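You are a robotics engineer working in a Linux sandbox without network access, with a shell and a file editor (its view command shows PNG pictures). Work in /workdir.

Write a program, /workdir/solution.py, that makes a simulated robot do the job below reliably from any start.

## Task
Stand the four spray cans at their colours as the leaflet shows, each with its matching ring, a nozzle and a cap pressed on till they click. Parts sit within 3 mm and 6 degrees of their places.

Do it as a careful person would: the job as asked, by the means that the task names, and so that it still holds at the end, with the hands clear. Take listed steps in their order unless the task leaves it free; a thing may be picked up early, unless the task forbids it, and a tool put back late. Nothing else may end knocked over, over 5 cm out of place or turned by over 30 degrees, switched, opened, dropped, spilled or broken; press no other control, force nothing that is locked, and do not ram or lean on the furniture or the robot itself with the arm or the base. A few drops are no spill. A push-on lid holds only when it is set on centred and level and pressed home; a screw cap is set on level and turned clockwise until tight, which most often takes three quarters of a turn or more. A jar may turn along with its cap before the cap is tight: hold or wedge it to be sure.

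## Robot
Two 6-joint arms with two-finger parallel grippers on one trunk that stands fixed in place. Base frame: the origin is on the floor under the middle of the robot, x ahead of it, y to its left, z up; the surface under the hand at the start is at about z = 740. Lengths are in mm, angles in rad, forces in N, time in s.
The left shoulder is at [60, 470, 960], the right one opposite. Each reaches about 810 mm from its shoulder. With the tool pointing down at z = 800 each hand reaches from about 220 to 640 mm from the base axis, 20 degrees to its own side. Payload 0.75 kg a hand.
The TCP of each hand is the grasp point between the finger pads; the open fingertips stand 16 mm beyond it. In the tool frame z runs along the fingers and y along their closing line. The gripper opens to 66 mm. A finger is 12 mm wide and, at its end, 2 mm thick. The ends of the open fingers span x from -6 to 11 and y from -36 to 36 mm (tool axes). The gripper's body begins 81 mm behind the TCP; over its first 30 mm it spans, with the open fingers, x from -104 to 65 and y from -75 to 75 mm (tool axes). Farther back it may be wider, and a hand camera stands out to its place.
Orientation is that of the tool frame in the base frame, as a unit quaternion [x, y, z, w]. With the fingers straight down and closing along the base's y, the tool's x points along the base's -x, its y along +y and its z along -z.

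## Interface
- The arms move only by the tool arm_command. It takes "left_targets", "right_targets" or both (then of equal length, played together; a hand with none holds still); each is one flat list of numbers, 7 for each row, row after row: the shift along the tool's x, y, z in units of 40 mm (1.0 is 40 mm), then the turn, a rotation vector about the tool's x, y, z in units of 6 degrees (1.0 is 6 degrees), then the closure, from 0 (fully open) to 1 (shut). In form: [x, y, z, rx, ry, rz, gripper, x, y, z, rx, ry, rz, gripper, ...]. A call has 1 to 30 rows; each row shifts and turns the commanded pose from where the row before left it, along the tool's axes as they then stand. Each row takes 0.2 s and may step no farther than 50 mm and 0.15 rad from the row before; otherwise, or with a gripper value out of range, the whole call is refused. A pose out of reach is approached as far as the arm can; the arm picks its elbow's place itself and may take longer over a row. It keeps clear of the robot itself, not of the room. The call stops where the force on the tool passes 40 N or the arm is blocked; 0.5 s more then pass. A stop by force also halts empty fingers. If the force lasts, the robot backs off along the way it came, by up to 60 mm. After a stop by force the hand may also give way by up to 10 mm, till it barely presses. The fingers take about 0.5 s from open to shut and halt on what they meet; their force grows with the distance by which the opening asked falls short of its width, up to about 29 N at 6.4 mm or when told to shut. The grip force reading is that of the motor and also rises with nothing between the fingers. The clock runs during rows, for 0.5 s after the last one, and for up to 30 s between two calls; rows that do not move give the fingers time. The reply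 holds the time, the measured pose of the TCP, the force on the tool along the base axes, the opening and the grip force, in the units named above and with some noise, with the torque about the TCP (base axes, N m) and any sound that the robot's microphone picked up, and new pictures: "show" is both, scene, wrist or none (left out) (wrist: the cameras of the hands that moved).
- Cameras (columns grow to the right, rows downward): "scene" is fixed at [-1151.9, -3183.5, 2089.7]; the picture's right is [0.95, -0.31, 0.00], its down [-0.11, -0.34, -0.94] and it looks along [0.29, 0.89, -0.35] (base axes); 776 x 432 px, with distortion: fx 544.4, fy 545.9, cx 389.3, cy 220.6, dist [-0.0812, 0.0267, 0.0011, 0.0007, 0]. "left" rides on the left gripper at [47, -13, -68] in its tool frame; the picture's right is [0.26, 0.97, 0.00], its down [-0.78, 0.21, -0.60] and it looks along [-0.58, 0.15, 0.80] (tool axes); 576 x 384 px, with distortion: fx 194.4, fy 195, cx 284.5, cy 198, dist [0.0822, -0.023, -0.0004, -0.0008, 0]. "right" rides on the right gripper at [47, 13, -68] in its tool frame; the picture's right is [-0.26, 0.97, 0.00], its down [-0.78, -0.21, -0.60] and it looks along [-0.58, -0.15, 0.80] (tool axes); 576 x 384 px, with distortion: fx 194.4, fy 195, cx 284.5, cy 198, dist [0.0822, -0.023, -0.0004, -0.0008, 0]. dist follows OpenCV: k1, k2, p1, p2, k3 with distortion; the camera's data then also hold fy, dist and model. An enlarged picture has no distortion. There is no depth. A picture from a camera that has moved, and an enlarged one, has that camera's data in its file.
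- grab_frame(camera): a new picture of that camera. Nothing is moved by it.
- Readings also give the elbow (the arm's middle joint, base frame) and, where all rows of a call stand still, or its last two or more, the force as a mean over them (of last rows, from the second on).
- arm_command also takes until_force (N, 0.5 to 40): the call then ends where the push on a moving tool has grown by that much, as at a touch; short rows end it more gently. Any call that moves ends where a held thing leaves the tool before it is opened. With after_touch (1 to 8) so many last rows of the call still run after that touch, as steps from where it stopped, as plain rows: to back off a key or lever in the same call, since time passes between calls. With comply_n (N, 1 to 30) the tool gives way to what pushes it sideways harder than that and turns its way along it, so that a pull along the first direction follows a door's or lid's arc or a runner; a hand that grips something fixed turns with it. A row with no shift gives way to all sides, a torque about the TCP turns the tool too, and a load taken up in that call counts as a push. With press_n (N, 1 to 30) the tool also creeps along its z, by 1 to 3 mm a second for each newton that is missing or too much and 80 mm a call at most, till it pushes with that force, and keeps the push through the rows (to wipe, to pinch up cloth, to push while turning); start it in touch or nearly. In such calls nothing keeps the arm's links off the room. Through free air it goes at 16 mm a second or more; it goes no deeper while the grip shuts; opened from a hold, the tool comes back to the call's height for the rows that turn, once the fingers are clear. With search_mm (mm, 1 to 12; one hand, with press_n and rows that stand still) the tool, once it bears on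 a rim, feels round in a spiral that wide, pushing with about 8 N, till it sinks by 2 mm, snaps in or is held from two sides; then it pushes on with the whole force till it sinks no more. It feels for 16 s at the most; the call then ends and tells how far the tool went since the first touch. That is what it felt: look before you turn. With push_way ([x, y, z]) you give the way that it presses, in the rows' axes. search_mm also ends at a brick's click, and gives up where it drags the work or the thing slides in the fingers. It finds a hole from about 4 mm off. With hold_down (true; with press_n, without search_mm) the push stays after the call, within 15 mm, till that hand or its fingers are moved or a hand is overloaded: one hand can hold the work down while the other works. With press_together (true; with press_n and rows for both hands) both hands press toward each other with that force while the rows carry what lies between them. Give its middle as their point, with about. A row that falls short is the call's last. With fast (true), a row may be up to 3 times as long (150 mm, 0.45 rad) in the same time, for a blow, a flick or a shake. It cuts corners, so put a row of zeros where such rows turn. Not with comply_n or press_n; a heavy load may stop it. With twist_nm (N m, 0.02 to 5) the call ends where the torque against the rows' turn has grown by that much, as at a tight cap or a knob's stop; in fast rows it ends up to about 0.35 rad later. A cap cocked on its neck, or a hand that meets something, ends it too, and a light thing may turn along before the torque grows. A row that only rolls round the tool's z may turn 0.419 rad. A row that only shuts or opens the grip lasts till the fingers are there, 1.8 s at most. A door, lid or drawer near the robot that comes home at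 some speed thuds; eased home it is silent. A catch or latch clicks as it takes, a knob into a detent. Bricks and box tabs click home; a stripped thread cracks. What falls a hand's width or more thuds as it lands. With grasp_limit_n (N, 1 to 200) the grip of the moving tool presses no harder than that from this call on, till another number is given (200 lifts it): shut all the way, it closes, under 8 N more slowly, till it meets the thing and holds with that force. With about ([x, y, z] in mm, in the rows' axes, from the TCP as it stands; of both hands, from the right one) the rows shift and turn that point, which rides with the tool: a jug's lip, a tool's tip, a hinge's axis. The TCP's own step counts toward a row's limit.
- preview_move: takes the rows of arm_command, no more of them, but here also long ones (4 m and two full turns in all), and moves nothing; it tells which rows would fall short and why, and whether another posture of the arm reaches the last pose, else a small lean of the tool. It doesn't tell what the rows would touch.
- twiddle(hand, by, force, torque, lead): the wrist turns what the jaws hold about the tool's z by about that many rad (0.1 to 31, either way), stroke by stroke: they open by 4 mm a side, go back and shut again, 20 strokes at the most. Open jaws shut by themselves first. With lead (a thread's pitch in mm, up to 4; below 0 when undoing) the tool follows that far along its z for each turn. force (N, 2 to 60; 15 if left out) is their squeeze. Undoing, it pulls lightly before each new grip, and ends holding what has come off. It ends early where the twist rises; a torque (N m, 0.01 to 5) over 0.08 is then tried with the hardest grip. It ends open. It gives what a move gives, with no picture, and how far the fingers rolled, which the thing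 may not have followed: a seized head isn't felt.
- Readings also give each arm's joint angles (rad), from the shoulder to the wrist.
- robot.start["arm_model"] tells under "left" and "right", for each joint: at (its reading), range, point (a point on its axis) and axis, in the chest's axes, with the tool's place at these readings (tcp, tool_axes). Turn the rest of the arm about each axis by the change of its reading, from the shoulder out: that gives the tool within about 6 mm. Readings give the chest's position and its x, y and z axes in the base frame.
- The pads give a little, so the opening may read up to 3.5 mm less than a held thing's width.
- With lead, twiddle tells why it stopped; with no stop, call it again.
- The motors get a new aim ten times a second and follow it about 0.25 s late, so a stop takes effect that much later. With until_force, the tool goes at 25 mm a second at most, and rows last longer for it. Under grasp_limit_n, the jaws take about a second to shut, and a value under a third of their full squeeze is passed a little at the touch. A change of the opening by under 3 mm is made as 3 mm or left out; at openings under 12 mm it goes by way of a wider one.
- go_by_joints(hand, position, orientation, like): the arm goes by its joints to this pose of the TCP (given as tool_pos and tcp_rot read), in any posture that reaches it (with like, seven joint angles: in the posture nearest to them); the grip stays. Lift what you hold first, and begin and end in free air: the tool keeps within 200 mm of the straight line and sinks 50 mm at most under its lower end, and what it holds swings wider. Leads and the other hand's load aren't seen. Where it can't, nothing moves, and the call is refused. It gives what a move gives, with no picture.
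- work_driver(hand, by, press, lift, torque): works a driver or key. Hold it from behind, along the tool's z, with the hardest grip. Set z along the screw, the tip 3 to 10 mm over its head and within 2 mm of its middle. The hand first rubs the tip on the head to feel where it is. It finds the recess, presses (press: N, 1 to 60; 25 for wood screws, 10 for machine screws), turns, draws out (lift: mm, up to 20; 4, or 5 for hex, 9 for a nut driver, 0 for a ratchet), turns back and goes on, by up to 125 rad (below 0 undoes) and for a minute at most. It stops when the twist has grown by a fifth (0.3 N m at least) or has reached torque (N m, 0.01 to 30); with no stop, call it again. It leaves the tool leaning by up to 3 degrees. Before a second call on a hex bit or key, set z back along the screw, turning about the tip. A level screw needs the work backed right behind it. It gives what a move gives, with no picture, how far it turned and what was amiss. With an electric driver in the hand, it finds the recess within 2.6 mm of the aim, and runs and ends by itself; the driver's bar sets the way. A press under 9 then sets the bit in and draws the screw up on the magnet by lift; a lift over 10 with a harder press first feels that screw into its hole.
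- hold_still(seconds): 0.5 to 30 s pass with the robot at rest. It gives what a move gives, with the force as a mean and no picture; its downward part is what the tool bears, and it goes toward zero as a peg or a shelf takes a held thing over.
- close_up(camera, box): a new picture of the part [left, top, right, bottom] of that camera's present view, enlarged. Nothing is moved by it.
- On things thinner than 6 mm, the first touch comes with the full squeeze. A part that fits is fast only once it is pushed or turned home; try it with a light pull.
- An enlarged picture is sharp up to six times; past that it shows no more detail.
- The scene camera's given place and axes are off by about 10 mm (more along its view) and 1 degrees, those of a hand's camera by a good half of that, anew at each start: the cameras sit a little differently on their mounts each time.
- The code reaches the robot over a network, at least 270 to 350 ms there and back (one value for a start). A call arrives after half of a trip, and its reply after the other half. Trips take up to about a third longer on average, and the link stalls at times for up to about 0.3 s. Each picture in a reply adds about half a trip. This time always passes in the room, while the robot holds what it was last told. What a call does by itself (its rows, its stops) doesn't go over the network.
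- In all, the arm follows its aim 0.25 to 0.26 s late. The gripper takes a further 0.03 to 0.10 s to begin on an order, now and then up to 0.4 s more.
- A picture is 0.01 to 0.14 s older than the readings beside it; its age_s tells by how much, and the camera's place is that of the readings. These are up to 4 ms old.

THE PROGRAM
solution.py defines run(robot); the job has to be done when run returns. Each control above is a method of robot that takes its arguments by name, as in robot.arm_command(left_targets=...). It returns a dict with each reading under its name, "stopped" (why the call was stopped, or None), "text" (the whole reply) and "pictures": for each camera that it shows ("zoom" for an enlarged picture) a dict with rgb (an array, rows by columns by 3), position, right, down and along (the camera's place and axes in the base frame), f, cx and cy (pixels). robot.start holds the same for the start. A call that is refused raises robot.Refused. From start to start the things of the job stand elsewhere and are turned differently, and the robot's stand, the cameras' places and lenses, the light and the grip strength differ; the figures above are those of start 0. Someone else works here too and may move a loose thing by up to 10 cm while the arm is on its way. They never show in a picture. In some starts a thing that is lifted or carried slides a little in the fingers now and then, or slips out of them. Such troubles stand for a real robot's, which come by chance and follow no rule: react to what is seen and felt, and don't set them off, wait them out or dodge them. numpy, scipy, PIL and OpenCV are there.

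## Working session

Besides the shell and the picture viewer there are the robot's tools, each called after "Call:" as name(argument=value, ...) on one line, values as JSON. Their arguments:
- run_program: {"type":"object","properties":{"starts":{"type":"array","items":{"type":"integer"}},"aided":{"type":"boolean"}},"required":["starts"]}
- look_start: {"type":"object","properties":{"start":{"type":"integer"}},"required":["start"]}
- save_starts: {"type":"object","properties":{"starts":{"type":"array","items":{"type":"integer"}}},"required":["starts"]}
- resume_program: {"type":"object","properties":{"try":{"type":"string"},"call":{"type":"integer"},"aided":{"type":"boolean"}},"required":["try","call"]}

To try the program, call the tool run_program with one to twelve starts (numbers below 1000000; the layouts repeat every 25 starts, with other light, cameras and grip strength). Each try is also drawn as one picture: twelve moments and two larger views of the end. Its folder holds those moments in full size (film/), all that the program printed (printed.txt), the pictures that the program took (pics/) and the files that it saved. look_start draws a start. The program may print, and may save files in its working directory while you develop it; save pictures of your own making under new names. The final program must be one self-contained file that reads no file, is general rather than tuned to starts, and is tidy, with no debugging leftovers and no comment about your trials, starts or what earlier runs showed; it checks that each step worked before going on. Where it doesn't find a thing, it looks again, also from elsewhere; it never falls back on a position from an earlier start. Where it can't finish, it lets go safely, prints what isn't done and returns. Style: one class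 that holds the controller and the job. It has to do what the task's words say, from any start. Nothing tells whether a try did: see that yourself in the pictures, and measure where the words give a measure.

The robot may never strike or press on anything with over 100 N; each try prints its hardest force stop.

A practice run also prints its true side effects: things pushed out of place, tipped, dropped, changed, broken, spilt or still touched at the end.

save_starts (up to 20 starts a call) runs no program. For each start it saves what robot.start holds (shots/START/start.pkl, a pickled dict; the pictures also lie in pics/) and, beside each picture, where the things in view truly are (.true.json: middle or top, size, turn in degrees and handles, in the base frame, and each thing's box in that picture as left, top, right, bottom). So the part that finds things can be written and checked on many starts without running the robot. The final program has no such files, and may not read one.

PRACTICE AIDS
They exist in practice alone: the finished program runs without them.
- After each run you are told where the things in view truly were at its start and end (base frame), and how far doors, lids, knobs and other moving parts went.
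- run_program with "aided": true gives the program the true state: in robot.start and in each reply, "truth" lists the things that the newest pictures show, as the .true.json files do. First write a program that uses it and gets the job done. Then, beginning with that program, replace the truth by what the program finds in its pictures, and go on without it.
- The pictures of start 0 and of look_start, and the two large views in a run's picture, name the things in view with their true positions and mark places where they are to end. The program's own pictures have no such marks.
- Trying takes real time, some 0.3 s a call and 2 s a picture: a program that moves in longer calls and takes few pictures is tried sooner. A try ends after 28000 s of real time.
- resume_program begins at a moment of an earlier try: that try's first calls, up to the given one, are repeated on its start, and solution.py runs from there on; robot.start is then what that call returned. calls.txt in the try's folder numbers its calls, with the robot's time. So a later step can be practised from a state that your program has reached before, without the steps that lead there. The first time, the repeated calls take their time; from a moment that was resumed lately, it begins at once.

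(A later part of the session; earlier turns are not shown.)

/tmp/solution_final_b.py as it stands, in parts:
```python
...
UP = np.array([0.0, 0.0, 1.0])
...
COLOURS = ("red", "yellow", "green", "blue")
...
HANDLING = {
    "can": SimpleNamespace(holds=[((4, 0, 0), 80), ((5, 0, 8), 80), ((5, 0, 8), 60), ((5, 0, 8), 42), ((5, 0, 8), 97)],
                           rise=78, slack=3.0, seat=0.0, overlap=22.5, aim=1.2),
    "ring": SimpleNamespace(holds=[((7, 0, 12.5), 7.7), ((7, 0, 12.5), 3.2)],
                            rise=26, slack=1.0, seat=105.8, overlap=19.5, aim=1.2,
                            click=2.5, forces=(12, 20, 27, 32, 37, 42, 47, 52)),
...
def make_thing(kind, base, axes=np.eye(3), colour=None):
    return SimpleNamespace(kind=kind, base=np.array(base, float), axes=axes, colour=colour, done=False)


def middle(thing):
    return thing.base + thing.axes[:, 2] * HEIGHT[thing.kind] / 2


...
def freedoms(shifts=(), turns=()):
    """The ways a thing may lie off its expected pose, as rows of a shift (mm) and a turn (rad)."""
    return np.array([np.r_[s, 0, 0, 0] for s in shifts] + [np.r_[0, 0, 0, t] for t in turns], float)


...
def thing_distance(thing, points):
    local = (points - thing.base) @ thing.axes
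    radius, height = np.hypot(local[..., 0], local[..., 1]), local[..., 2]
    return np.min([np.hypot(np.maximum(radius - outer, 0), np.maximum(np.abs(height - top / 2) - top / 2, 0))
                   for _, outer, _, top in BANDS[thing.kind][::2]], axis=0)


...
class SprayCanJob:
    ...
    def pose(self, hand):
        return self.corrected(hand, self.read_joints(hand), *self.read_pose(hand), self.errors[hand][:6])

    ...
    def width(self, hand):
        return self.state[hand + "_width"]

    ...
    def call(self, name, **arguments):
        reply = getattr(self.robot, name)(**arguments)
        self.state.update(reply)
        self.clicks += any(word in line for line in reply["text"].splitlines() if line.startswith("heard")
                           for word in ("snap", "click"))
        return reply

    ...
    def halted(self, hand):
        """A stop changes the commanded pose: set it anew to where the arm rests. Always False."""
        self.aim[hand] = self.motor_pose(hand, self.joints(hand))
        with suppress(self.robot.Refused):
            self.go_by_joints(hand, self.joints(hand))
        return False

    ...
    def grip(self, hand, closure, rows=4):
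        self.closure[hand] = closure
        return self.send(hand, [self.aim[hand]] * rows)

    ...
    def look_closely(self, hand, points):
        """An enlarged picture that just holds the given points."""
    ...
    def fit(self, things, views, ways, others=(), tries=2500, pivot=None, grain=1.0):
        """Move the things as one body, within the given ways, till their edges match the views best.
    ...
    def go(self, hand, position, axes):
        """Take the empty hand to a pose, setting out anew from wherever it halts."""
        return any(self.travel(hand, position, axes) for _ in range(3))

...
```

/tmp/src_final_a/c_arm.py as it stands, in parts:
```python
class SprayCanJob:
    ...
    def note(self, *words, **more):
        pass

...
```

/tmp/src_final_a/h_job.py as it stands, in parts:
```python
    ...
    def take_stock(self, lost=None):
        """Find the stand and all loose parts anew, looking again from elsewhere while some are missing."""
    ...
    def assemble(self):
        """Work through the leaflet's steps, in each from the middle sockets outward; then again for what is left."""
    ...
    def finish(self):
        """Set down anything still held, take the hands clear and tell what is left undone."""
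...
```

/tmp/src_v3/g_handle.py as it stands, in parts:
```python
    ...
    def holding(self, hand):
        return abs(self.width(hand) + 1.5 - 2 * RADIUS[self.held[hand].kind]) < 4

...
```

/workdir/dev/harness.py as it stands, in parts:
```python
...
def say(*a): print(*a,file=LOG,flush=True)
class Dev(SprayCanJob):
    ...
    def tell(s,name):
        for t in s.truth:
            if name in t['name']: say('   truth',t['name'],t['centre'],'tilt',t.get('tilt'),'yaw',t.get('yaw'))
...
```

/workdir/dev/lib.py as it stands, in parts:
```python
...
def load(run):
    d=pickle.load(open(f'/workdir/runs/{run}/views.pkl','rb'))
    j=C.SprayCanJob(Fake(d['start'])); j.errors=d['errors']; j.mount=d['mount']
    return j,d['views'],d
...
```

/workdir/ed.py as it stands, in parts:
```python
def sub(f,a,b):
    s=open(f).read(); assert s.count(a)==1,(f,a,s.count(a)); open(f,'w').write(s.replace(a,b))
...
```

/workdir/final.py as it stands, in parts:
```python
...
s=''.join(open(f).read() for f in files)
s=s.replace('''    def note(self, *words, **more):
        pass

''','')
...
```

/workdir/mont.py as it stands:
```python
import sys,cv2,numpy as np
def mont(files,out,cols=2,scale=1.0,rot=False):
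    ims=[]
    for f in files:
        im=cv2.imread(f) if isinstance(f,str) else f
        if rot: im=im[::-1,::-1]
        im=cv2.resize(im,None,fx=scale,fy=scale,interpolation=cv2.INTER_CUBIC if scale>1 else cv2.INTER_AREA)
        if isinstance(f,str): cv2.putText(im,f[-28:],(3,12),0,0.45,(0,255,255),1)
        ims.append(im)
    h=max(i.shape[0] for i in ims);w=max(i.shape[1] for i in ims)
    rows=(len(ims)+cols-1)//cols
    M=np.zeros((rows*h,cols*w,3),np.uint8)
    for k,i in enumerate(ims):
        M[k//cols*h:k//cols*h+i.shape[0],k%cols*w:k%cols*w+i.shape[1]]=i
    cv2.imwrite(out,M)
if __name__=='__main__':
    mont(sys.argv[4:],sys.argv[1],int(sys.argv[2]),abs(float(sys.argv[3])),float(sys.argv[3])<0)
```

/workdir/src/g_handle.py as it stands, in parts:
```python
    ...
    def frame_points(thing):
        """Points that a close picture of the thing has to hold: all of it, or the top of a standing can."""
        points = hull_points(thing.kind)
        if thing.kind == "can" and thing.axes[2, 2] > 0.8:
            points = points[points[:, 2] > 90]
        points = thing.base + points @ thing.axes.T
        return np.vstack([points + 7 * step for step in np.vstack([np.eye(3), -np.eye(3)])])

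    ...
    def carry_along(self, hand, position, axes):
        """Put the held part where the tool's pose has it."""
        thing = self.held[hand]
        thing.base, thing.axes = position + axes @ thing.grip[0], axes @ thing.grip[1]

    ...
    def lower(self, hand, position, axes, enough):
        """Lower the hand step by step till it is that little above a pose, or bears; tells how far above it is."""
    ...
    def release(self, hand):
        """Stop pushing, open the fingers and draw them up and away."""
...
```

```bash
cd /workdir/runs/036_start95 && ls pics | grep zoom.png | tr '\n' ' '; echo; awk '{printf "%s:%s:%s ", $1,$2,substr($4,1,3)}' calls.txt | cut -c1-100; python3 - <<'E'
import glob,json,numpy as np
for f in sorted(glob.glob('pics/*_zoom.json'),key=lambda f:int(f[5:].split('_')[0])):
    p=json.load(open(f)); print(f[5:-10],np.round(p['position']).astype(int).tolist(),end=' | ')
E
```

```text
085_zoom.png 091_zoom.png 1006_zoom.png 1012_zoom.png 1013_zoom.png 1015_zoom.png 1092_zoom.png 1099_zoom.png 1100_zoom.png 1102_zoom.png 1179_zoom.png 1186_zoom.png 1187_zoom.png 1189_zoom.png 1266_zoom.png 1275_zoom.png 1276_zoom.png 1278_zoom.png 130_zoom.png 1356_zoom.png 135_zoom.png 1363_zoom.png 1365_zoom.png 1442_zoom.png 1448_zoom.png 1449_zoom.png 1451_zoom.png 1528_zoom.png 1535_zoom.png 1536_zoom.png 1538_zoom.png 1616_zoom.png 1622_zoom.png 1623_zoom.png 1625_zoom.png 163_zoom.png 169_zoom.png 200_zoom.png 204_zoom.png 210_zoom.png 241_zoom.png 246_zoom.png 277_zoom.png 282_zoom.png 312_zoom.png 316_zoom.png 336_zoom.png 337_zoom.png 356_zoom.png 376_zoom.png 377_zoom.png 596_zoom.png 612_zoom.png 613_zoom.png 632_zoom.png 645_zoom.png 646_zoom.png 666_zoom.png 683_zoom.png 684_zoom.png 703_zoom.png 719_zoom.png 720_zoom.png 739_zoom.png 751_zoom.png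 752_zoom.png 772_zoom.png 786_zoom.png 787_zoom.png 803_zoom.png 817_zoom.png 832_zoom.png 849_zoom.png 850_zoom.png 868_zoom.png 880_zoom.png 881_zoom.png 896_zoom.png 902_zoom.png 935_zoom.png 
1:2.8:go_ 2:3.9:arm 3:6.2:go_ 4:6.5:gra 5:8.6:go_ 6:8.9:gra 7:10.9:go_ 8:11.2:gra 9:13.4:go_ 10:13.8
085 [417, 27, 837] | 091 [448, 504, 921] | 130 [426, 24, 933] | 135 [475, 258, 967] | 163 [448, -101, 852] | 169 [256, 78, 930] | 200 [453, -96, 939] | 204 [454, 159, 885] | 210 [281, 278, 958] | 241 [459, 153, 968] | 246 [338, 501, 920] | 277 [450, -161, 882] | 282 [252, -195, 956] | 312 [443, -162, 978] | 316 [371, 231, 833] | 336 [438, 78, 949] | 337 [438, 78, 949] | 356 [306, -146, 840] | 376 [438, -73, 957] | 377 [438, -73, 957] | 596 [344, 13, 836] | 612 [443, 153, 957] | 613 [443, 153, 958] | 632 [339, -12, 835] | 645 [438, -155, 956] | 646 [438, -155, 956] | 666 [244, 57, 838] | 683 [438, 62, 965] | 684 [438, 62, 965] | 703 [254, 114, 848] | 719 [448, 138, 975] | 720 [448, 138, 975] | 739 [247, -100, 847] | 751 [442, -127, 976] | 752 [442, -127, 976] | 772 [498, -292, 820] | 786 [436, -12, 953] | 787 [436, -12, 953] | 803 [328, -275, 870] | 817 [342, -71, 849] | 832 [334, 18, 852] | 849 [443, 153, 980] | 850 [443, 153, 980] | 868 [483, -334, 861] | 880 [448, -146, 991] | 881 [448, -146, 991] | 896 [416, -22, 848] | 902 [412, -233, 917] | 935 [420, -22, 929] | 1006 [451, -98, 942] | 1012 [451, -97, 940] | 1013 [451, -97, 940] | 1015 [452, -98, 930] | 1092 [451, -99, 941] | 1099 [450, -98, 940] | 1100 [450, -98, 940] | 1102 [453, -98, 928] | 1179 [452, -99, 941] | 1186 [451, -98, 940] | 1187 [451, -98, 940] | 1189 [452, -99, 930] | 1266 [451, -99, 942] | 1275 [450, -98, 939] | 1276 [450, -98, 939] | 1278 [453, -98, 930] | 1356 [451, -99, 941] | 1363 [450, -98, 941] | 1365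 [451, -99, 927] | 1442 [451, -98, 942] | 1448 [452, -98, 939] | 1449 [451, -98, 939] | 1451 [452, -97, 931] | 1528 [452, -99, 941] | 1535 [450, -98, 938] | 1536 [450, -98, 938] | 1538 [453, -99, 931] | 1616 [451, -98, 941] | 1622 [451, -98, 941] | 1623 [451, -98, 941] | 1625 [452, -98, 931] | 
```

```bash
cd /workdir/runs/036_start95 && sed -n '/^34[0-9] /,/^40[0-9] /p' calls.txt | awk '{printf "%s:%s:%s ", $1,$2,substr($4,1,3)}' | cut -c1-1400; echo; grep -n -i "stop\|force" calls.txt | head; cd pics; ls | grep -v zoom | grep png | sort -n | tr '\n' ' ' | cut -c1-1500; python3 /workdir/mont.py /tmp/m.png 3 0.7 356_zoom.png 376_zoom.png 377_zoom.png 896_zoom.png 902_zoom.png 935_zoom.png 1006_zoom.png 1012_zoom.png 1013_zoom.png 1015_zoom.png 1092_zoom.png 1099_zoom.png
```

```text
340:686.0:go_ 341:687.9:arm 342:689.8:arm 343:691.1:arm 344:692.9:arm 345:695.1:arm 346:698.4:go_ 347:699.5:arm 348:701.5:go_ 349:701.8:gra 350:703.8:go_ 351:704.2:gra 352:706.1:go_ 353:706.5:gra 354:708.7:go_ 355:709.0:gra 356:711.8:go_ 357:712.1:gra 358:714.2:go_ 359:714.6:gra 360:716.4:go_ 361:716.8:gra 362:718.9:go_ 363:719.3:gra 364:721.8:go_ 365:722.1:gra 366:724.5:go_ 367:724.8:gra 368:726.6:go_ 369:726.9:gra 370:728.8:go_ 371:729.2:gra 372:731.5:go_ 373:731.9:gra 374:733.9:go_ 375:734.2:gra 376:736.7:go_ 377:737.1:gra 378:740.4:go_ 379:741.5:arm 380:743.5:go_ 381:743.9:gra 382:745.8:go_ 383:746.2:gra 384:748.1:go_ 385:748.4:gra 386:750.8:go_ 387:751.1:gra 388:753.9:go_ 389:754.3:gra 390:756.5:go_ 391:756.8:gra 392:758.7:go_ 393:759.0:gra 394:761.3:go_ 395:761.6:gra 396:764.1:go_ 397:764.5:gra 398:766.8:go_ 399:767.2:gra 400:768.9:go_ 

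000_left.png 000_right.png 000_scene.png 005_left.png 007_left.png 009_left.png 012_left.png 015_left.png 017_left.png 019_left.png 022_left.png 024_left.png 027_left.png 029_left.png 032_left.png 034_left.png 037_left.png 039_left.png 044_right.png 047_right.png 049_right.png 051_right.png 054_right.png 057_right.png 059_right.png 061_right.png 064_right.png 067_right.png 069_right.png 071_right.png 074_right.png 076_right.png 079_right.png 107_left.png 114_left.png 149_left.png 179_right.png 184_right.png 221_left.png 226_left.png 265_left.png 292_right.png 298_right.png 396_left.png 398_left.png 400_left.png 402_left.png 404_left.png 406_left.png 408_left.png 410_left.png 412_left.png 415_left.png 417_left.png 419_left.png 421_left.png 423_left.png 425_left.png 429_right.png 431_right.png 433_right.png 435_right.png 437_right.png 439_right.png 441_right.png 443_right.png 446_right.png 448_right.png 450_right.png 452_right.png 454_right.png 456_right.png 458_right.png 463_left.png 465_left.png 467_left.png 469_left.png 471_left.png 473_left.png 475_left.png 477_left.png 479_left.png 481_left.png 483_left.png 485_left.png 487_left.png 489_left.png 491_left.png 496_right.png 498_right.png 500_right.png 502_right.png 504_right.png 506_right.png 508_right.png 510_right.png 512_right.png 514_right.png 516_right.png 518_right.png 520_right.png 522_right.png 524_right.png 529_left.png 531_left.png 533_left.png 535_left.png 537_left.png 539_left.png 541_left.png 543_left.png 545_le
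```

View /tmp/m.png

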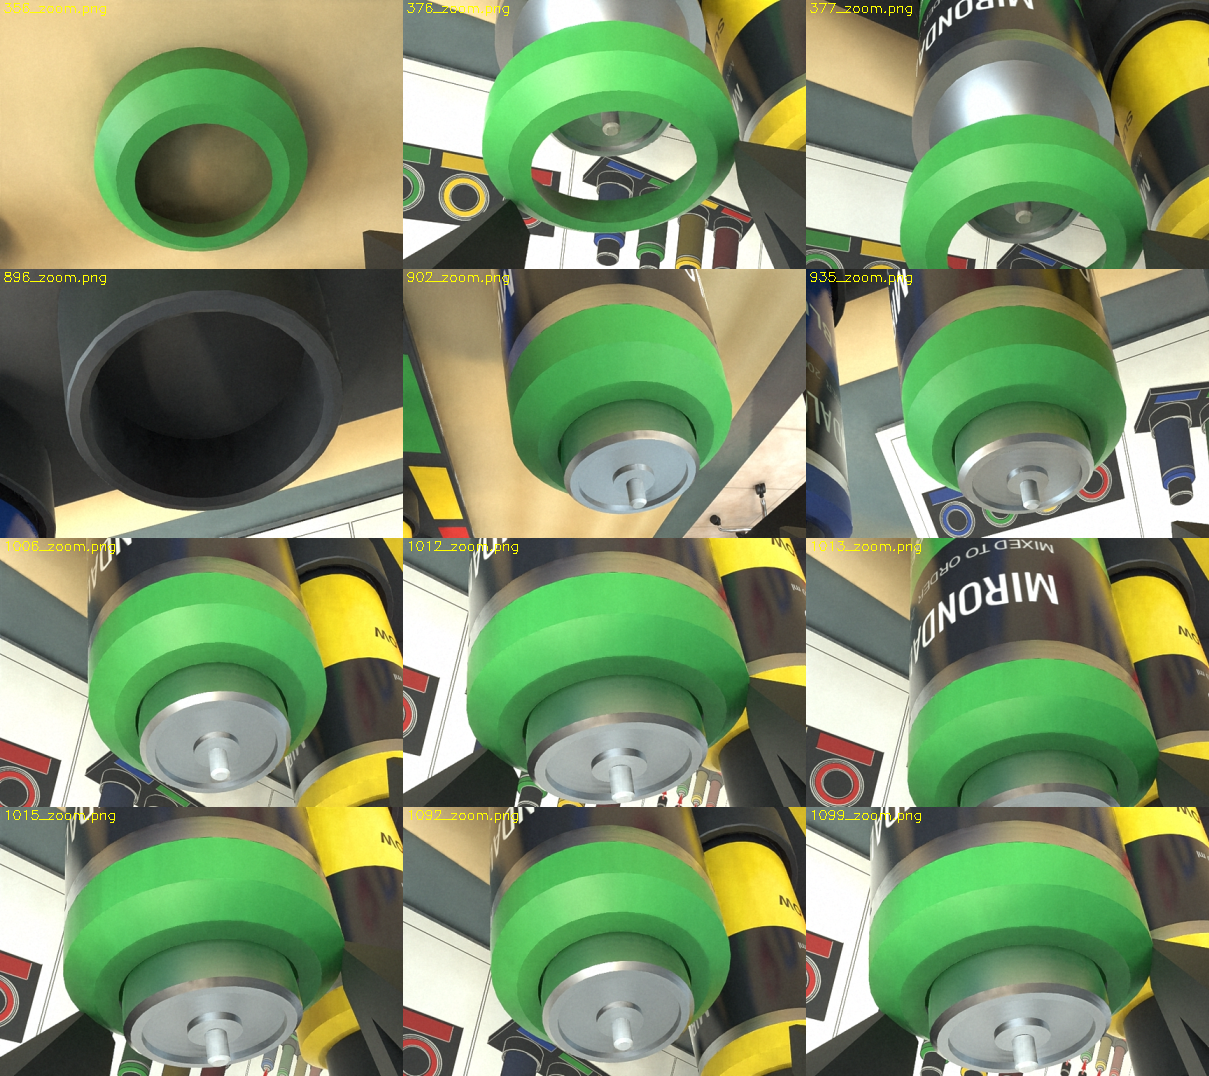

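```bash
cd /workdir/runs/036_start95 && sed -n '300,349p' calls.txt | awk '{printf "%s:%s:%s ", $1,$2,substr($4,1,3)}'; echo; head -3 calls.txt; cat printed.txt; grep -n "def insert" -A42 /workdir/src/g_handle.py
```

```text
300:603.9:arm 301:605.4:arm 302:606.9:arm 303:608.3:arm 304:609.8:arm 305:611.6:arm 306:614.0:arm 307:616.3:arm 308:618.8:go_ 309:619.8:arm 310:623.2:go_ 311:623.6:clo 312:626.2:arm 313:628.1:arm 314:629.9:arm 315:631.8:arm 316:633.8:arm 317:636.2:arm 318:638.1:arm 319:640.6:arm 320:642.0:arm 321:644.5:arm 322:645.9:arm 323:651.7:arm 324:653.8:arm 325:656.2:arm 326:657.7:arm 327:660.2:arm 328:662.4:arm 329:664.5:arm 330:664.9:clo 331:666.1:clo 332:668.2:arm 333:670.1:arm 334:672.0:arm 335:673.7:arm 336:674.8:go_ 337:677.9:arm 338:682.1:arm 339:685.0:arm 340:686.0:go_ 341:687.9:arm 342:689.8:arm 343:691.1:arm 344:692.9:arm 345:695.1:arm 346:698.4:go_ 347:699.5:arm 348:701.5:go_ 349:701.8:gra 
1 2.8 s go_by_joints
2 3.9 s arm_command
3 6.2 s go_by_joints
Not done: ring at green, nozzle at green, cap at green
279:    def insert(self, hand, goal, stack):
280-        """Put the held can into its socket, or press the held part on a can; True once it is home.
281-
282-        A part that goes over the can but does not click is left there; otherwise the hand stays shut."""
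283-        thing, clicks = self.held[hand], self.clicks
284-        how = HANDLING[thing.kind]
285-        if self.outlet_hidden(hand) and not self.show_outlet(hand):
286-            return False
287-        self.approach(hand, goal)
288-        if not (self.holding(hand) and (stack or self.take_aim(hand, goal, []))):
289-            return False
290-        for farther, aside in AIM_OFFSETS:
291-            over = self.hover(hand, goal, how.overlap + 13, may_turn=thing.kind != "nozzle")
292-            if not (over and self.take_aim(hand, goal, stack)):
293-                return False
294-            position, axes = self.placing_pose(hand, goal)
295-            away = unit(axes @ (thing.pad - self.mount[hand][0]) * [1, 1, 0])
296-            position += farther * away + aside * np.cross(UP, away)
297-            self.settle(hand, position + (how.overlap + 5) * UP, axes, how.aim, 3.0)
298-            self.rep(hand, position, axes, "hover")
299-            enough = how.click if stack else -0.5
300-            down = self.holding(hand) and self.lower(hand, position, axes, enough) < enough + (3 if stack else 8)
301-            if down and stack and self.clicks == clicks:
302-                self.press(hand, axes, how.forces)
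303-            if down and (self.clicks > clicks or thing.kind != "nozzle"):
304-                self.release(hand)
305-                if stack and self.clicks == clicks:
306-                    return False
307-                thing.base, thing.axes = goal.base, goal.axes
308-                return True
309-        return False
```

```bash
cd /workdir && cat > solution.py <<'E'
def run(robot):
    print("\n".join(l for l in robot.start["text"].split("\n") if not l.startswith(("left_","chest","truth")))[:1500])
    r = robot.grab_frame(camera="right")
    for t in r.get("truth", []):
        if "green" in t["name"] or "stand" in t["name"]: print(t["name"], t["centre"], t.get("tilt"))
    robot.close_up(camera="right", box=[170, 100, 410, 260])
    robot.grab_frame(camera="left")
E
```

```text
(no output)
```

Call:
resume_program(try="036_start95", call=335, aided=true)

```text
start 95: the program ran to its end; ended at 675 s after 3 calls; force stops 0; side effects: cans green is still touched; picture: runs/037_start95/film.png
truly, at the start (base frame, mm): can stand middle [493.0, -6.0, 764.0], turned -90.0 degrees; red spray can middle [334.0, 244.0, 813.0], turned 112.0 degrees; yellow spray can middle [439.0, 481.0, 766.0], turned -2.0 degrees; green spray can middle [524.0, 239.0, 813.0], turned -90.0 degrees; blue spray can middle [332.0, 477.0, 766.0], turned 0.0 degrees; red colour ring middle [387.0, -46.0, 754.0], turned -90.0 degrees; white nozzle middle [311.0, 86.0, 755.0], turned -90.0 degrees; black safety cap middle [374.0, -257.0, 763.0], turned 67.0 degrees; yellow colour ring middle [370.0, 149.0, 754.0], turned 139.0 degrees; white nozzle middle [311.0, 26.0, 755.0], turned -90.0 degrees; black safety cap middle [435.0, -360.0, 763.0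], turned 53.0 degrees; green colour ring middle [380.0, -165.0, 754.0], turned 136.0 degrees; white nozzle middle [310.0, -34.0, 755.0], turned -90.0 degrees; black safety cap middle [513.0, -214.0, 763.0], turned -66.0 degrees; blue colour ring middle [388.0, 37.0, 754.0], turned -90.0 degrees; white nozzle middle [310.0, -94.0, 755.0], turned -90.0 degrees
truly, at the end (base frame, mm): can stand middle [493.0, -6.0, 764.0], turned -90.0 degrees; red spray can middle [504.0, 114.0, 823.0], turned 101.0 degrees; yellow spray can middle [503.0, 34.0, 823.0], turned -27.0 degrees; green spray can middle [504.0, -46.0, 824.0], turned -121.0 degrees; blue spray can middle [503.0, -126.0, 823.0], turned -120.0 degrees; red colour ring middle [387.0, -46.0, 754.0], turned -90.0 degrees; white nozzle middle [311.0, 85.0, 755.0], turned -90.0 degrees; black safety cap middle [374.0, -257.0, 763.0], turned 67.0 degrees; yellow colour ring middle [503.0, 34.0, 870.0], turned -162.0 degrees; white nozzle middle [311.0, 25.0, 755.0], turned -90.0 degrees; black safety cap middle [436.0, -360.0, 763.0], turned 53.0 degrees; green colour ring middle [504.0, -47.0, 871.0], turned -179.0 degrees; white nozzle middle [311.0, -35.0, 755.0], turned -90.0 degrees; blue colour ring middle [388.0, 37.0, 754.0], turned -90.0 degrees; white nozzle middle [310.0, -95.0, 755.0], turned -90.0 degrees; black safety cap middle [545.0, -342.0, 763.0], turned 107.0 degrees
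time_s: 673.7
right_tool_pos: [504.8, -37.0, 896.6]
right_tcp_rot: [-0.348, 0.912, 0.051, 0.211]
right_contact_force: [-2.9, -2.3, 0.2]
right_moment: [0.09, -0.17, 0.02]
right_width: 31.2
right_grip_force: 28.7
right_joint angles: [0.799, 0.731, 0.0, 1.061, -0.105, 0.922, 0.113]
right_elbow: [231.1, -295.1, 1143.9]
right joints allow a turn about the tool's z of: [2.967, -3.142]
stopped in row 3 (right hand): the held thing left the tool; the commanded pose is now the measured one
can stand [493.0, -6.0, 764.0] 0
green spray can [504.0, -46.0, 824.0] 1
green colour ring [504.0, -47.0, 871.0] 1
```

```bash
cd /workdir && python3 final.py && grep -h "NOT HOLDING" runs/0[12]*/log.txt runs/03*/log.txt | awk '{print int($6)}' | sort -n | uniq -c; grep "NOT HOLDING" runs/0[123]*/log.txt | awk '$6>5' | awk -F: '!s[$1]++' | cut -c1-140; grep -c "left the tool" runs/0[23]*/log.txt | grep -v ":0" | wc -l; grep -n "def pick" -A36 src/g_handle.py; grep -n "def set_down" -A12 src/g_handle.py;  grep -n "def make_move" -A38 src/h_job.py
```

```text
1498 lines; long: []
     13 0
      1 30
runs/014_start14/log.txt:   ! NOT HOLDING 121 right 0.0 [529.51 -44.16 894.32]
runs/014_start6/log.txt:   ! NOT HOLDING 119 right 0.0 [421.15 -68.75 878.79]
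runs/029_start41/log.txt:   ! NOT HOLDING 211 left 0.0 [372.98 499.53 852.77]
runs/031_start54/log.txt:   ! NOT HOLDING 158 left 0.0 [454.   347.21 882.27]
runs/032_start66/log.txt:   ! NOT HOLDING 144 right 0.0 [400.59  67.1  861.91]
runs/034_start79/log.txt:   ! NOT HOLDING 81 left 0.0 [291.39 318.29 858.58]
4
99:    def pick(self, move):
100-        """Look at the part from above, take it and lift it. Tells "held", "turned", "gone" or "missed"."""
101-        hand, thing, how = move.hand, move.thing, HANDLING[move.thing.kind]
102-        self.grip(hand, 1 - self.opening(thing.kind) / 66, rows=1)
103-        position, planned = self.grasp_pose(thing, move.grasp, move.heading)
104-        if not (self.go(hand, position + how.rise * UP, planned) and self.locate(hand, thing)):
105-            return "gone"
106-        position, axes = self.grasp_pose(thing, move.grasp, move.heading)
107-        if np.linalg.norm(turn_between(planned, axes)) > 0.3:
108-            return "turned"
109-        if np.linalg.norm((position - self.pose(hand)[0])[:2]) > 3:
110-            self.line(hand, position + 0.8 * how.rise * UP, axes)
111-        if not (self.line(hand, position + (3 - how.slack) * UP, axes)
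112-                and self.settle(hand, position, axes, 1.5, how.slack)):
113-            self.line(hand, position + how.rise * UP, axes)
114-            return "missed"
115-        self.note("at part", self.pose(hand)[0] - position)
116-        self.grip(hand, 1.0, rows=5)
117-        position, axes = self.pose(hand)
118-        offset = (thing.base - position) @ axes
119-        offset[1] -= (middle(thing) - position) @ axes[:, 1]
120-        thing.grip, thing.pad, thing.taken = (offset, axes.T @ thing.axes), move.grasp.pad, (position, axes)
121-        self.held[hand] = thing
122-        self.note("gripped", self.width(hand))
123-        if not self.holding(hand):
124-            self.release(hand)
125-            return "missed"
126-        self.line(hand, position + 25 * UP, axes)
127-        return "held"
128-
129-    def placing_pose(self, hand, goal):
130-        """The tool's pose that has the held part at the goal."""
131-        offset, held_axes = self.held[hand].grip
132-        axes = goal.axes @ held_axes.T
133-        return goal.base - axes @ offset, axes
134-
135-    def can_place(self, hand, goal, slack):
172:    def set_down(self, hand):
173-        """Go back to where the part was taken, lower whatever is still between the fingers, and let go."""
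174-        if self.width(hand) > 5:
175-            position, axes = self.held[hand].taken
176-            self.travel(hand, position + 25 * UP, axes)
177-        position, axes = self.pose(hand)
178-        if self.width(hand) > 5:
179-            self.lower(hand, np.r_[position[:2], self.table + 18], axes, 0.0)
180-        self.release(hand)
181-
182-    def stack(self, colour):
183-        """The can of a colour and the parts that are on it."""
184-        return [t for kind in HANDLING for t in self.things if t.kind == kind and t.done == colour]
50:    def make_move(self, move, colour):
51-        """Take a part to the move's goal, which is the place of a colour if one is given.
52-
53-        False if things are no longer known to be where they are thought to be."""
54-        hand, thing, goal = move.hand, move.thing, move.goal
55-        stack = self.stack(colour) if colour else []
56-        self.take_turn(hand)
57-        if colour and not stack:
58-            socket = self.sockets[colour]
59-            if not (self.go(hand, socket.base + 75 * UP, self.grasp_pose(goal, move.grasp, move.heading)[1])
60-                    and self.locate(hand, socket)):
61-                return False
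62-            goal.base = socket.base
63-        outcome = self.pick(move)
64-        self.note("pick", outcome)
65-        origin = make_thing(thing.kind, thing.base, thing.axes)
66-        if outcome == "missed":
67-            self.failed_grasps.append(self.grasp_pose(thing, move.grasp, move.heading))
68-            return self.locate(hand, thing)
69-        if outcome != "held":
70-            return outcome == "turned"
71-        arrived = self.insert(hand, goal, stack) if colour else self.put(hand, goal)
72-        self.note("delivered", arrived)
73-        self.tell(thing.colour or thing.kind)
74-        if self.held[hand]:
75-            if not self.put(hand, origin):
76-                self.set_down(hand)
77-            return False
78-        if arrived and colour and (stack or self.seated(hand, thing, self.sockets[colour])):
79-            thing.done = colour
80-            return True
81-        return arrived and not colour or self.locate(hand, thing)
82-
83-    def advance(self, kind, colour):
84-        """Make the next move that brings a part toward its place at a colour; False if there is none."""
85-        under = self.sockets[colour] if kind == "can" else self.stack(colour)[0]
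86-        facing = rot_z(np.arctan2(self.to_tags[1], self.to_tags[0]))
87-        goal = make_thing(kind, under.base + HANDLING[kind].seat * UP, facing)
88-        loose = [t for t in self.things if t.kind == kind and not t.done and t.colour in (colour, None)]
```

```bash
cd /workdir && cp -r src /tmp/src_final_b && python3 - <<'E'
from ed import *
f='src/g_handle.py'
sub(f,'''Tells "held", "turned", "gone" or "missed"."""''','''Tells "held", "home", "turned", "gone" or "missed"."""''')
sub(f,'''            return "missed"
        self.line(hand, position + 25 * UP, axes)
        return "held"
''','''            return "missed"
        if self.found_home(hand):
            return "home"
        self.line(hand, position + 25 * UP, axes)
        return "held"

    def found_home(self, hand):
        """Try a part that was taken on a can with a light pull; if the can comes along, leave it there as done."""
        thing, (position, axes) = self.held[hand], self.pose(hand)
        stack = next((s for s in map(self.stack, COLOURS) if s and thing_distance(s[0], middle(thing)) < 8), None)
        if not stack:
            return False
        self.line(hand, position + 13 * UP, axes)
        self.carry_along(hand, *self.pose(hand))
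        view, matches = self.look_closely(hand, self.frame_points(stack[0])), []
        for gap in (0, self.pose(hand)[0][2] - position[2]):
            foot = thing.base - (HANDLING[thing.kind].seat + gap) * UP
            seen = [make_thing(t.kind, foot + HANDLING[t.kind].seat * UP) for t in stack]
            matches.append(self.fit(seen, [view], freedoms(np.diag([3, 3, 2.5])), seen + [thing]))
        self.note("pull", thing.kind, np.array(matches), gap, view=view, things=seen)
        if not self.holding(hand) or matches[0] < max(matches[1] + 0.08, 0.3):
            return False
        self.lower(hand, position, axes, 0.0)
        self.release(hand)
        thing.base, thing.axes, thing.done = stack[0].base + HANDLING[thing.kind].seat * UP, np.eye(3), stack[0].done
        return True
''')
sub(f,'''        """Go back to where the part was taken, lower whatever is still between the fingers, and let go."""
        if self.width(hand) > 5:
''','''        """Lower the part where it was taken, or whatever else is between the fingers on the spot, and let go."""
        if self.holding(hand):
''')
sub(f,'''        A part that goes over the can but does not click is left there; otherwise the hand stays shut."""''',
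'''        A part that goes over the can but does not click, or slips out there, is left; otherwise the hand stays shut."""''')
sub(f,'''            if down and (self.clicks > clicks or thing.kind != "nozzle"):
''','''            if down and (self.clicks > clicks or thing.kind != "nozzle") or stack and not self.holding(hand):
''')
sub('src/h_job.py','''            return outcome == "turned"''','''            return outcome != "gone"''')
E
cat > dev/e7.py <<'E'
class Drop(Dev):
    """lets small parts go once, at a random height over their can"""
    drop=None; dropped=None
    def insert(s,hand,goal,stack):
        if s.dropped is None: s.dropped=set(); s.rng=np.random.default_rng(int(abs(s.robot.start['left_tool_pos'][0])*10))
        t=s.held[hand]; s.drop=None
        if stack and (t.kind,stack[0].done) not in s.dropped:
            s.dropped.add((t.kind,stack[0].done))
            if s.rng.random()<{'ring':.6,'nozzle':.3,'cap':.5}[t.kind]: s.drop=[goal,s.rng.uniform(8,HANDLING[t.kind].overlap+19),len(s.views)]
        r=super().insert(hand,goal,stack); s.drop=None
        return r
    def line(s,hand,*a,**k):
        t=s.held[hand]
        if s.drop and t and s.holding(hand):
            P,A=s.pose(hand); b=P+A@t.grip[0]-s.drop[0].base
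            if np.hypot(*b[:2])<12 and b[2]<s.drop[1]:
                s.drop=None; c=max(1-(s.width(hand)+9)/66,0)
                s.call('arm_command',**{hand+'_targets':[0,0,0,0,0,0,c]*3+[0,0,0,0,0,0,1]*4},show='wrist')
                say('   INJECT',t.kind,b,'width',s.width(hand)); s.tell(t.kind)
                if not s.holding(hand): return s.halted(hand)
        return super().line(hand,*a,**k)
def experiment(j):
    j.__class__=Drop
    j.take_stock()
    j.assemble(); j.finish()
E
./mk.sh dev/e7.py; python3 final.py; ./mk.sh dev/e7.py
```

```text
1520 lines; long: []
```

Call:
run_program(starts=[9,12,15,18,24,1], aided=true)

```text
start 9: the program ran to its end; ended at 1925 s after 1043 calls; force stops 0; side effects: none; picture: runs/038_start9/film.png
truly, at the start (base frame, mm): can stand middle [490.0, -50.0, 764.0], turned -90.0 degrees; red spray can middle [324.0, 155.0, 813.0], turned -115.0 degrees; yellow spray can middle [457.0, 272.0, 813.0], turned -97.0 degrees; green spray can middle [511.0, 165.0, 813.0], turned 120.0 degrees; blue spray can middle [326.0, 236.0, 813.0], turned 70.0 degrees; red colour ring middle [385.0, -91.0, 754.0], turned -90.0 degrees; white nozzle middle [308.0, 40.0, 755.0], turned -90.0 degrees; black safety cap middle [433.0, -293.0, 763.0], turned 52.0 degrees; yellow colour ring middle [385.0, 75.0, 754.0], turned -90.0 degrees; white nozzle middle [308.0, -20.0, 755.0], turned -90.0 degrees; black safety cap middle [455.0, -398.0, 763.0], turned -42.0 degrees; green colour ring middle [332.0, -253.0, 754.0], turned 151.0 degrees; white nozzle middle [308.0, -80.0, 755.0], turned -90.0 degrees; black safety cap middle [542.0, -295.0, 763.0], turned -118.0 degrees; blue colour ring middle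 [385.0, -8.0, 754.0], turned -90.0 degrees; white nozzle middle [308.0, -140.0, 755.0], turned -90.0 degrees
truly, at the end (base frame, mm): can stand middle [490.0, -51.0, 764.0], turned -90.0 degrees; red spray can middle [500.0, 70.0, 823.0], turned 145.0 degrees; yellow spray can middle [500.0, -10.0, 823.0], turned -68.0 degrees; green spray can middle [500.0, -91.0, 823.0], turned 69.0 degrees; blue spray can middle [500.0, -170.0, 823.0], turned 40.0 degrees; red colour ring middle [500.0, 70.0, 870.0], turned -51.0 degrees; black safety cap middle [500.0, 70.0, 890.0], turned 172.0 degrees; yellow colour ring middle [500.0, -10.0, 870.0], turned -100.0 degrees; black safety cap middle [500.0, -91.0, 890.0], turned -65.0 degrees; green colour ring middle [500.0, -91.0, 870.0], turned -149.0 degrees; black safety cap middle [500.0, -10.0, 890.0], turned -147.0 degrees; blue colour ring middle [500.0, -170.0, 870.0], turned -108.0 degrees; white nozzle middle [500.0, -170.0, 890.0], turned -90.0 degrees; black safety cap middle [500.0, -170.0, 890.0], turned -46.0 degrees
All four cans are complete.
stacks {'red': 4, 'yellow': 4, 'green': 4, 'blue': 4} cpu 264

start 12: the program ran to its end; ended at 2312 s after 1179 calls; force stops 0; side effects: none; picture: runs/038_start12/film.png
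truly, at the start (base frame, mm): can stand middle [490.0, 0.0, 764.0], turned -90.0 degrees; red spray can middle [382.0, 216.0, 813.0], turned -59.0 degrees; yellow spray can middle [491.0, 288.0, 813.0], turned 99.0 degrees; green spray can middle [571.0, 262.0, 813.0], turned 63.0 degrees; blue spray can middle [362.0, 365.0, 813.0], turned 17.0 degrees; red colour ring middle [368.0, -73.0, 754.0], turned -70.0 degrees; white nozzle middle [308.0, 90.0, 755.0], turned -90.0 degrees; black safety cap middle [472.0, -216.0, 763.0], turned 18.0 degrees; yellow colour ring middle [385.0, 125.0, 754.0], turned -90.0 degrees; white nozzle middle [308.0, 30.0, 755.0], turned -90.0 degrees; black safety cap middle [420.0, -325.0, 763.0], turned -90.0 degrees; green colour ring middle [350.0, -184.0, 754.0], turned 36.0 degrees; white nozzle middle [308.0, -30.0, 755.0], turned -90.0 degrees; black safety cap middle [542.0, -225.0, 763.0], turned -54.0 degrees; blue colour ring middle [385.0, 42.0, 754.0], turned -90.0 degrees; white nozzle middle [308.0, -90.0, 755.0], turned -90.0 degrees
truly, at the end (base frame, mm): can stand middle [490.0, -1.0, 764.0], turned -90.0 degrees; red spray can middle [501.0, 119.0, 823.0], turned -68.0 degrees; yellow spray can middle [500.0, 39.0, 823.0], turned 58.0 degrees; green spray can middle [500.0, -41.0, 823.0], turned 102.0 degrees; blue spray can middle [499.0, -121.0, 823.0], turned -10.0 degrees; red colour ring middle [501.0, 119.0, 870.0], turned -83.0 degrees; white nozzle middle [501.0, 119.0, 890.0], turned -90.0 degrees; black safety cap middle [500.0, -41.0, 890.0], turned -8.0 degrees; yellow colour ring middle [500.0, 39.0, 870.0], turned -110.0 degrees; black safety cap middle [499.0, -121.0, 890.0], turned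 -38.0 degrees; green colour ring middle [500.0, -41.0, 870.0], turned 79.0 degrees; black safety cap middle [500.0, 39.0, 890.0], turned -82.0 degrees; blue colour ring middle [499.0, -121.0, 870.0], turned -90.0 degrees; black safety cap middle [501.0, 119.0, 890.0], turned -126.0 degrees
All four cans are complete.
stacks {'red': 4, 'yellow': 4, 'green': 4, 'blue': 4} cpu 307

start 15: the program ran to its end; ended at 1994 s after 1051 calls; force stops 0; side effects: none; picture: runs/038_start15/film.png
truly, at the start (base frame, mm): can stand middle [440.0, 0.0, 764.0], turned -90.0 degrees; red spray can middle [299.0, 243.0, 813.0], turned 93.0 degrees; yellow spray can middle [474.0, 352.0, 813.0], turned -136.0 degrees; green spray can middle [500.0, 272.0, 813.0], turned 75.0 degrees; blue spray can middle [358.0, 367.0, 813.0], turned -78.0 degrees; red colour ring middle [335.0, -41.0, 754.0], turned -90.0 degrees; white nozzle middle [258.0, 90.0, 755.0], turned -90.0 degrees; black safety cap middle [386.0, -262.0, 763.0], turned 12.0 degrees; yellow colour ring middle [335.0, 125.0, 754.0], turned -90.0 degrees; white nozzle middle [258.0, 30.0, 755.0], turned -90.0 degrees; black safety cap middle [398.0, -406.0, 759.0], turned -122.0 degrees; green colour ring middle [299.0, -172.0, 754.0], turned 117.0 degrees; white nozzle middle [258.0, -3.0, 755.0], turned 105.0 degrees; black safety cap middle [502.0, -213.0, 763.0], turned 152.0 degrees; blue colour ring middle [335.0, 42.0, 754.0], turned -90.0 degrees; white nozzle middle [258.0, -90.0, 755.0], turned -90.0 degrees
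truly, at the end (base frame, mm): can stand middle [440.0, -1.0, 764.0], turned -90.0 degrees; red spray can middle [450.0, 118.0, 823.0], turned 72.0 degrees; yellow spray can middle [450.0, 38.0, 823.0], turned -136.0 degrees; green spray can middle [450.0, -42.0, 823.0], turned 58.0 degrees; blue spray can middle [450.0, -122.0, 823.0], turned -119.0 degrees; red colour ring middle [450.0, 118.0, 870.0], turned -74.0 degrees; black safety cap middle [450.0, -122.0, 890.0], turned -105.0 degrees; yellow colour ring middle [450.0, 38.0, 870.0], turned -91.0 degrees; black safety cap middle [450.0, 118.0, 890.0], turned 26.0 degrees; green colour ring middle [450.0, -42.0, 870.0], turned 85.0 degrees; black safety cap middle [450.0, 38.0, 890.0], turned 122.0 degrees; blue colour ring middle [450.0, -122.0, 870.0], turned -111.0 degrees; white nozzle middle [450.0, -122.0, 890.0], turned -89.0 degrees; black safety cap middle [450.0, -42.0, 890.0], turned -97.0 degrees
All four cans are complete.
stacks {'red': 4, 'yellow': 4, 'green': 4, 'blue': 4} cpu 243

start 18: the program ran to its end; ended at 3104 s after 1680 calls; force stops 0; side effects: none; picture: runs/038_start18/film.png
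truly, at the start (base frame, mm): can stand middle [490.0, -50.0, 764.0], turned -90.0 degrees; red spray can middle [383.0, 186.0, 813.0], turned -89.0 degrees; yellow spray can middle [509.0, 337.0, 813.0], turned -157.0 degrees; green spray can middle [537.0, 195.0, 813.0], turned 114.0 degrees; blue spray can middle [420.0, 311.0, 813.0], turned -124.0 degrees; red colour ring middle [357.0, -88.0, 754.0], turned -96.0 degrees; white nozzle middle [308.0, 40.0, 755.0], turned -90.0 degrees; black safety cap middle [402.0, -272.0, 763.0], turned -124.0 degrees; yellow colour ring middle [385.0, 75.0, 754.0], turned -90.0 degrees; white nozzle middle [336.0, -29.0, 755.0], turned 153.0 degrees; black safety cap middle [433.0, -407.0, 763.0], turned 47.0 degrees; green colour ring middle [385.0, -174.0, 754.0], turned -90.0 degrees; white nozzle middle [308.0, -80.0, 755.0], turned -90.0 degrees; black safety cap middle [528.0, -321.0, 763.0], turned 8.0 degrees; blue colour ring middle [385.0, -8.0, 754.0], turned -90.0 degrees; white nozzle middle [324.0, -141.0, 755.0], turned -19.0 degrees
truly, at the end (base frame, mm): can stand middle [490.0, -50.0, 764.0], turned -90.0 degrees; red spray can middle [500.0, 70.0, 823.0], turned -118.0 degrees; yellow spray can middle [500.0, -11.0, 823.0], turned -128.0 degrees; green spray can middle [500.0, -90.0, 823.0], turned 54.0 degrees; blue spray can middle [500.0, -170.0, 823.0], turned -175.0 degrees; red colour ring middle [500.0, 70.0, 870.0], turned -77.0 degrees; black safety cap middle [500.0, -170.0, 890.0], turned -28.0 degrees; yellow colour ring middle [500.0, -11.0, 870.0], turned -101.0 degrees; white nozzle middle [500.0, -170.0, 890.0], turned -90.0 degrees; black safety cap middle [500.0, -90.0, 890.0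], turned 18.0 degrees; green colour ring middle [500.0, -90.0, 870.0], turned -90.0 degrees; black safety cap middle [500.0, -11.0, 890.0], turned -25.0 degrees; blue colour ring middle [500.0, -170.0, 870.0], turned -137.0 degrees; black safety cap middle [500.0, 70.0, 890.0], turned -165.0 degrees
All four cans are complete.
stacks {'red': 4, 'yellow': 4, 'green': 4, 'blue': 4} cpu 578

start 24: the program ran to its end; ended at 2543 s after 1318 calls; force stops 0; side effects: none; picture: runs/038_start24/film.png
truly, at the start (base frame, mm): can stand middle [490.0, 100.0, 764.0], turned -90.0 degrees; red spray can middle [366.0, 299.0, 813.0], turned -56.0 degrees; yellow spray can middle [461.0, 465.0, 813.0], turned -63.0 degrees; green spray can middle [546.0, 349.0, 813.0], turned 95.0 degrees; blue spray can middle [345.0, 392.0, 813.0], turned 58.0 degrees; red colour ring middle [364.0, 40.0, 754.0], turned -114.0 degrees; white nozzle middle [308.0, 190.0, 755.0], turned -90.0 degrees; black safety cap middle [386.0, -145.0, 763.0], turned 24.0 degrees; yellow colour ring middle [385.0, 225.0, 754.0], turned -90.0 degrees; white nozzle middle [308.0, 130.0, 755.0], turned -90.0 degrees; black safety cap middle [437.0, -320.0, 755.0], turned -98.0 degrees; green colour ring middle [339.0, -54.0, 754.0], turned 157.0 degrees; white nozzle middle [308.0, 70.0, 755.0], turned -90.0 degrees; black safety cap middle [560.0, -119.0, 763.0], turned 0.0 degrees; blue colour ring middle [385.0, 142.0, 754.0], turned -90.0 degrees; white nozzle middle [308.0, 10.0, 755.0], turned -90.0 degrees
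truly, at the end (base frame, mm): can stand middle [491.0, 99.0, 764.0], turned -90.0 degrees; red spray can middle [501.0, 219.0, 823.0], turned -79.0 degrees; yellow spray can middle [501.0, 139.0, 823.0], turned -111.0 degrees; green spray can middle [501.0, 59.0, 823.0], turned 66.0 degrees; blue spray can middle [500.0, -21.0, 823.0], turned 106.0 degrees; red colour ring middle [501.0, 219.0, 870.0], turned -97.0 degrees; white nozzle middle [501.0, 139.0, 890.0], turned -90.0 degrees; black safety cap middle [501.0, 59.0, 890.0], turned 91.0 degrees; yellow colour ring middle [501.0, 139.0, 870.0], turned -58.0 degrees; black safety cap middle [437.0, -320.0, 755.0], turned -98.0 degrees; green colour ring middle [501.0, 59.0, 870.0], turned 179.0 degrees; white nozzle middle [559.0, 65.0, 756.0], turned -170.0 degrees; black safety cap middle [500.0, -21.0, 890.0], turned -10.0 degrees; blue colour ring middle [500.0, -21.0, 870.0], turned -168.0 degrees; black safety cap middle [501.0, 139.0, 890.0], turned 156.0 degrees
Not done: nozzle at red, cap at red
stacks {'red': 2, 'yellow': 4, 'green': 4, 'blue': 4} cpu 421

start 1: the program ran to its end; ended at 1999 s after 1032 calls; force stops 0; side effects: none; picture: runs/038_start1/film.png
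truly, at the start (base frame, mm): can stand middle [490.0, 50.0, 764.0], turned -90.0 degrees; red spray can middle [462.0, 301.0, 813.0], turned 25.0 degrees; yellow spray can middle [535.0, 403.0, 813.0], turned -58.0 degrees; green spray can middle [552.0, 315.0, 813.0], turned -179.0 degrees; blue spray can middle [378.0, 363.0, 813.0], turned -72.0 degrees; red colour ring middle [385.0, 9.0, 754.0], turned -90.0 degrees; white nozzle middle [308.0, 140.0, 755.0], turned -90.0 degrees; black safety cap middle [400.0, -223.0, 763.0], turned 42.0 degrees; yellow colour ring middle [341.0, 250.0, 754.0], turned -39.0 degrees; white nozzle middle [326.0, 105.0, 755.0], turned -50.0 degrees; black safety cap middle [419.0, -308.0, 763.0], turned -5.0 degrees; green colour ring middle [370.0, -73.0, 754.0], turned -134.0 degrees; white nozzle middle [308.0, 20.0, 755.0], turned -90.0 degrees; black safety cap middle [503.0, -214.0, 763.0], turned 100.0 degrees; blue colour ring middle [385.0, 92.0, 754.0], turned -90.0 degrees; white nozzle middle [308.0, -40.0, 755.0], turned -90.0 degrees
truly, at the end (base frame, mm): can stand middle [490.0, 49.0, 764.0], turned -90.0 degrees; red spray can middle [501.0, 169.0, 823.0], turned -4.0 degrees; yellow spray can middle [500.0, 89.0, 823.0], turned -86.0 degrees; green spray can middle [501.0, 9.0, 823.0], turned 92.0 degrees; blue spray can middle [500.0, -70.0, 823.0], turned -93.0 degrees; red colour ring middle [501.0, 169.0, 870.0], turned -61.0 degrees; white nozzle middle [501.0, 169.0, 890.0], turned -90.0 degrees; black safety cap middle [500.0, -70.0, 890.0], turned 1.0 degrees; yellow colour ring middle [500.0, 89.0, 870.0], turned 10.0 degrees; black safety cap middle [501.0, 169.0, 890.0], turned 74.0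 degrees; green colour ring middle [501.0, 9.0, 870.0], turned -155.0 degrees; black safety cap middle [501.0, 9.0, 890.0], turned 74.0 degrees; blue colour ring middle [500.0, -70.0, 870.0], turned -111.0 degrees; black safety cap middle [500.0, 89.0, 890.0], turned -115.0 degrees
All four cans are complete.
stacks {'red': 4, 'yellow': 4, 'green': 4, 'blue': 4} cpu 263
```

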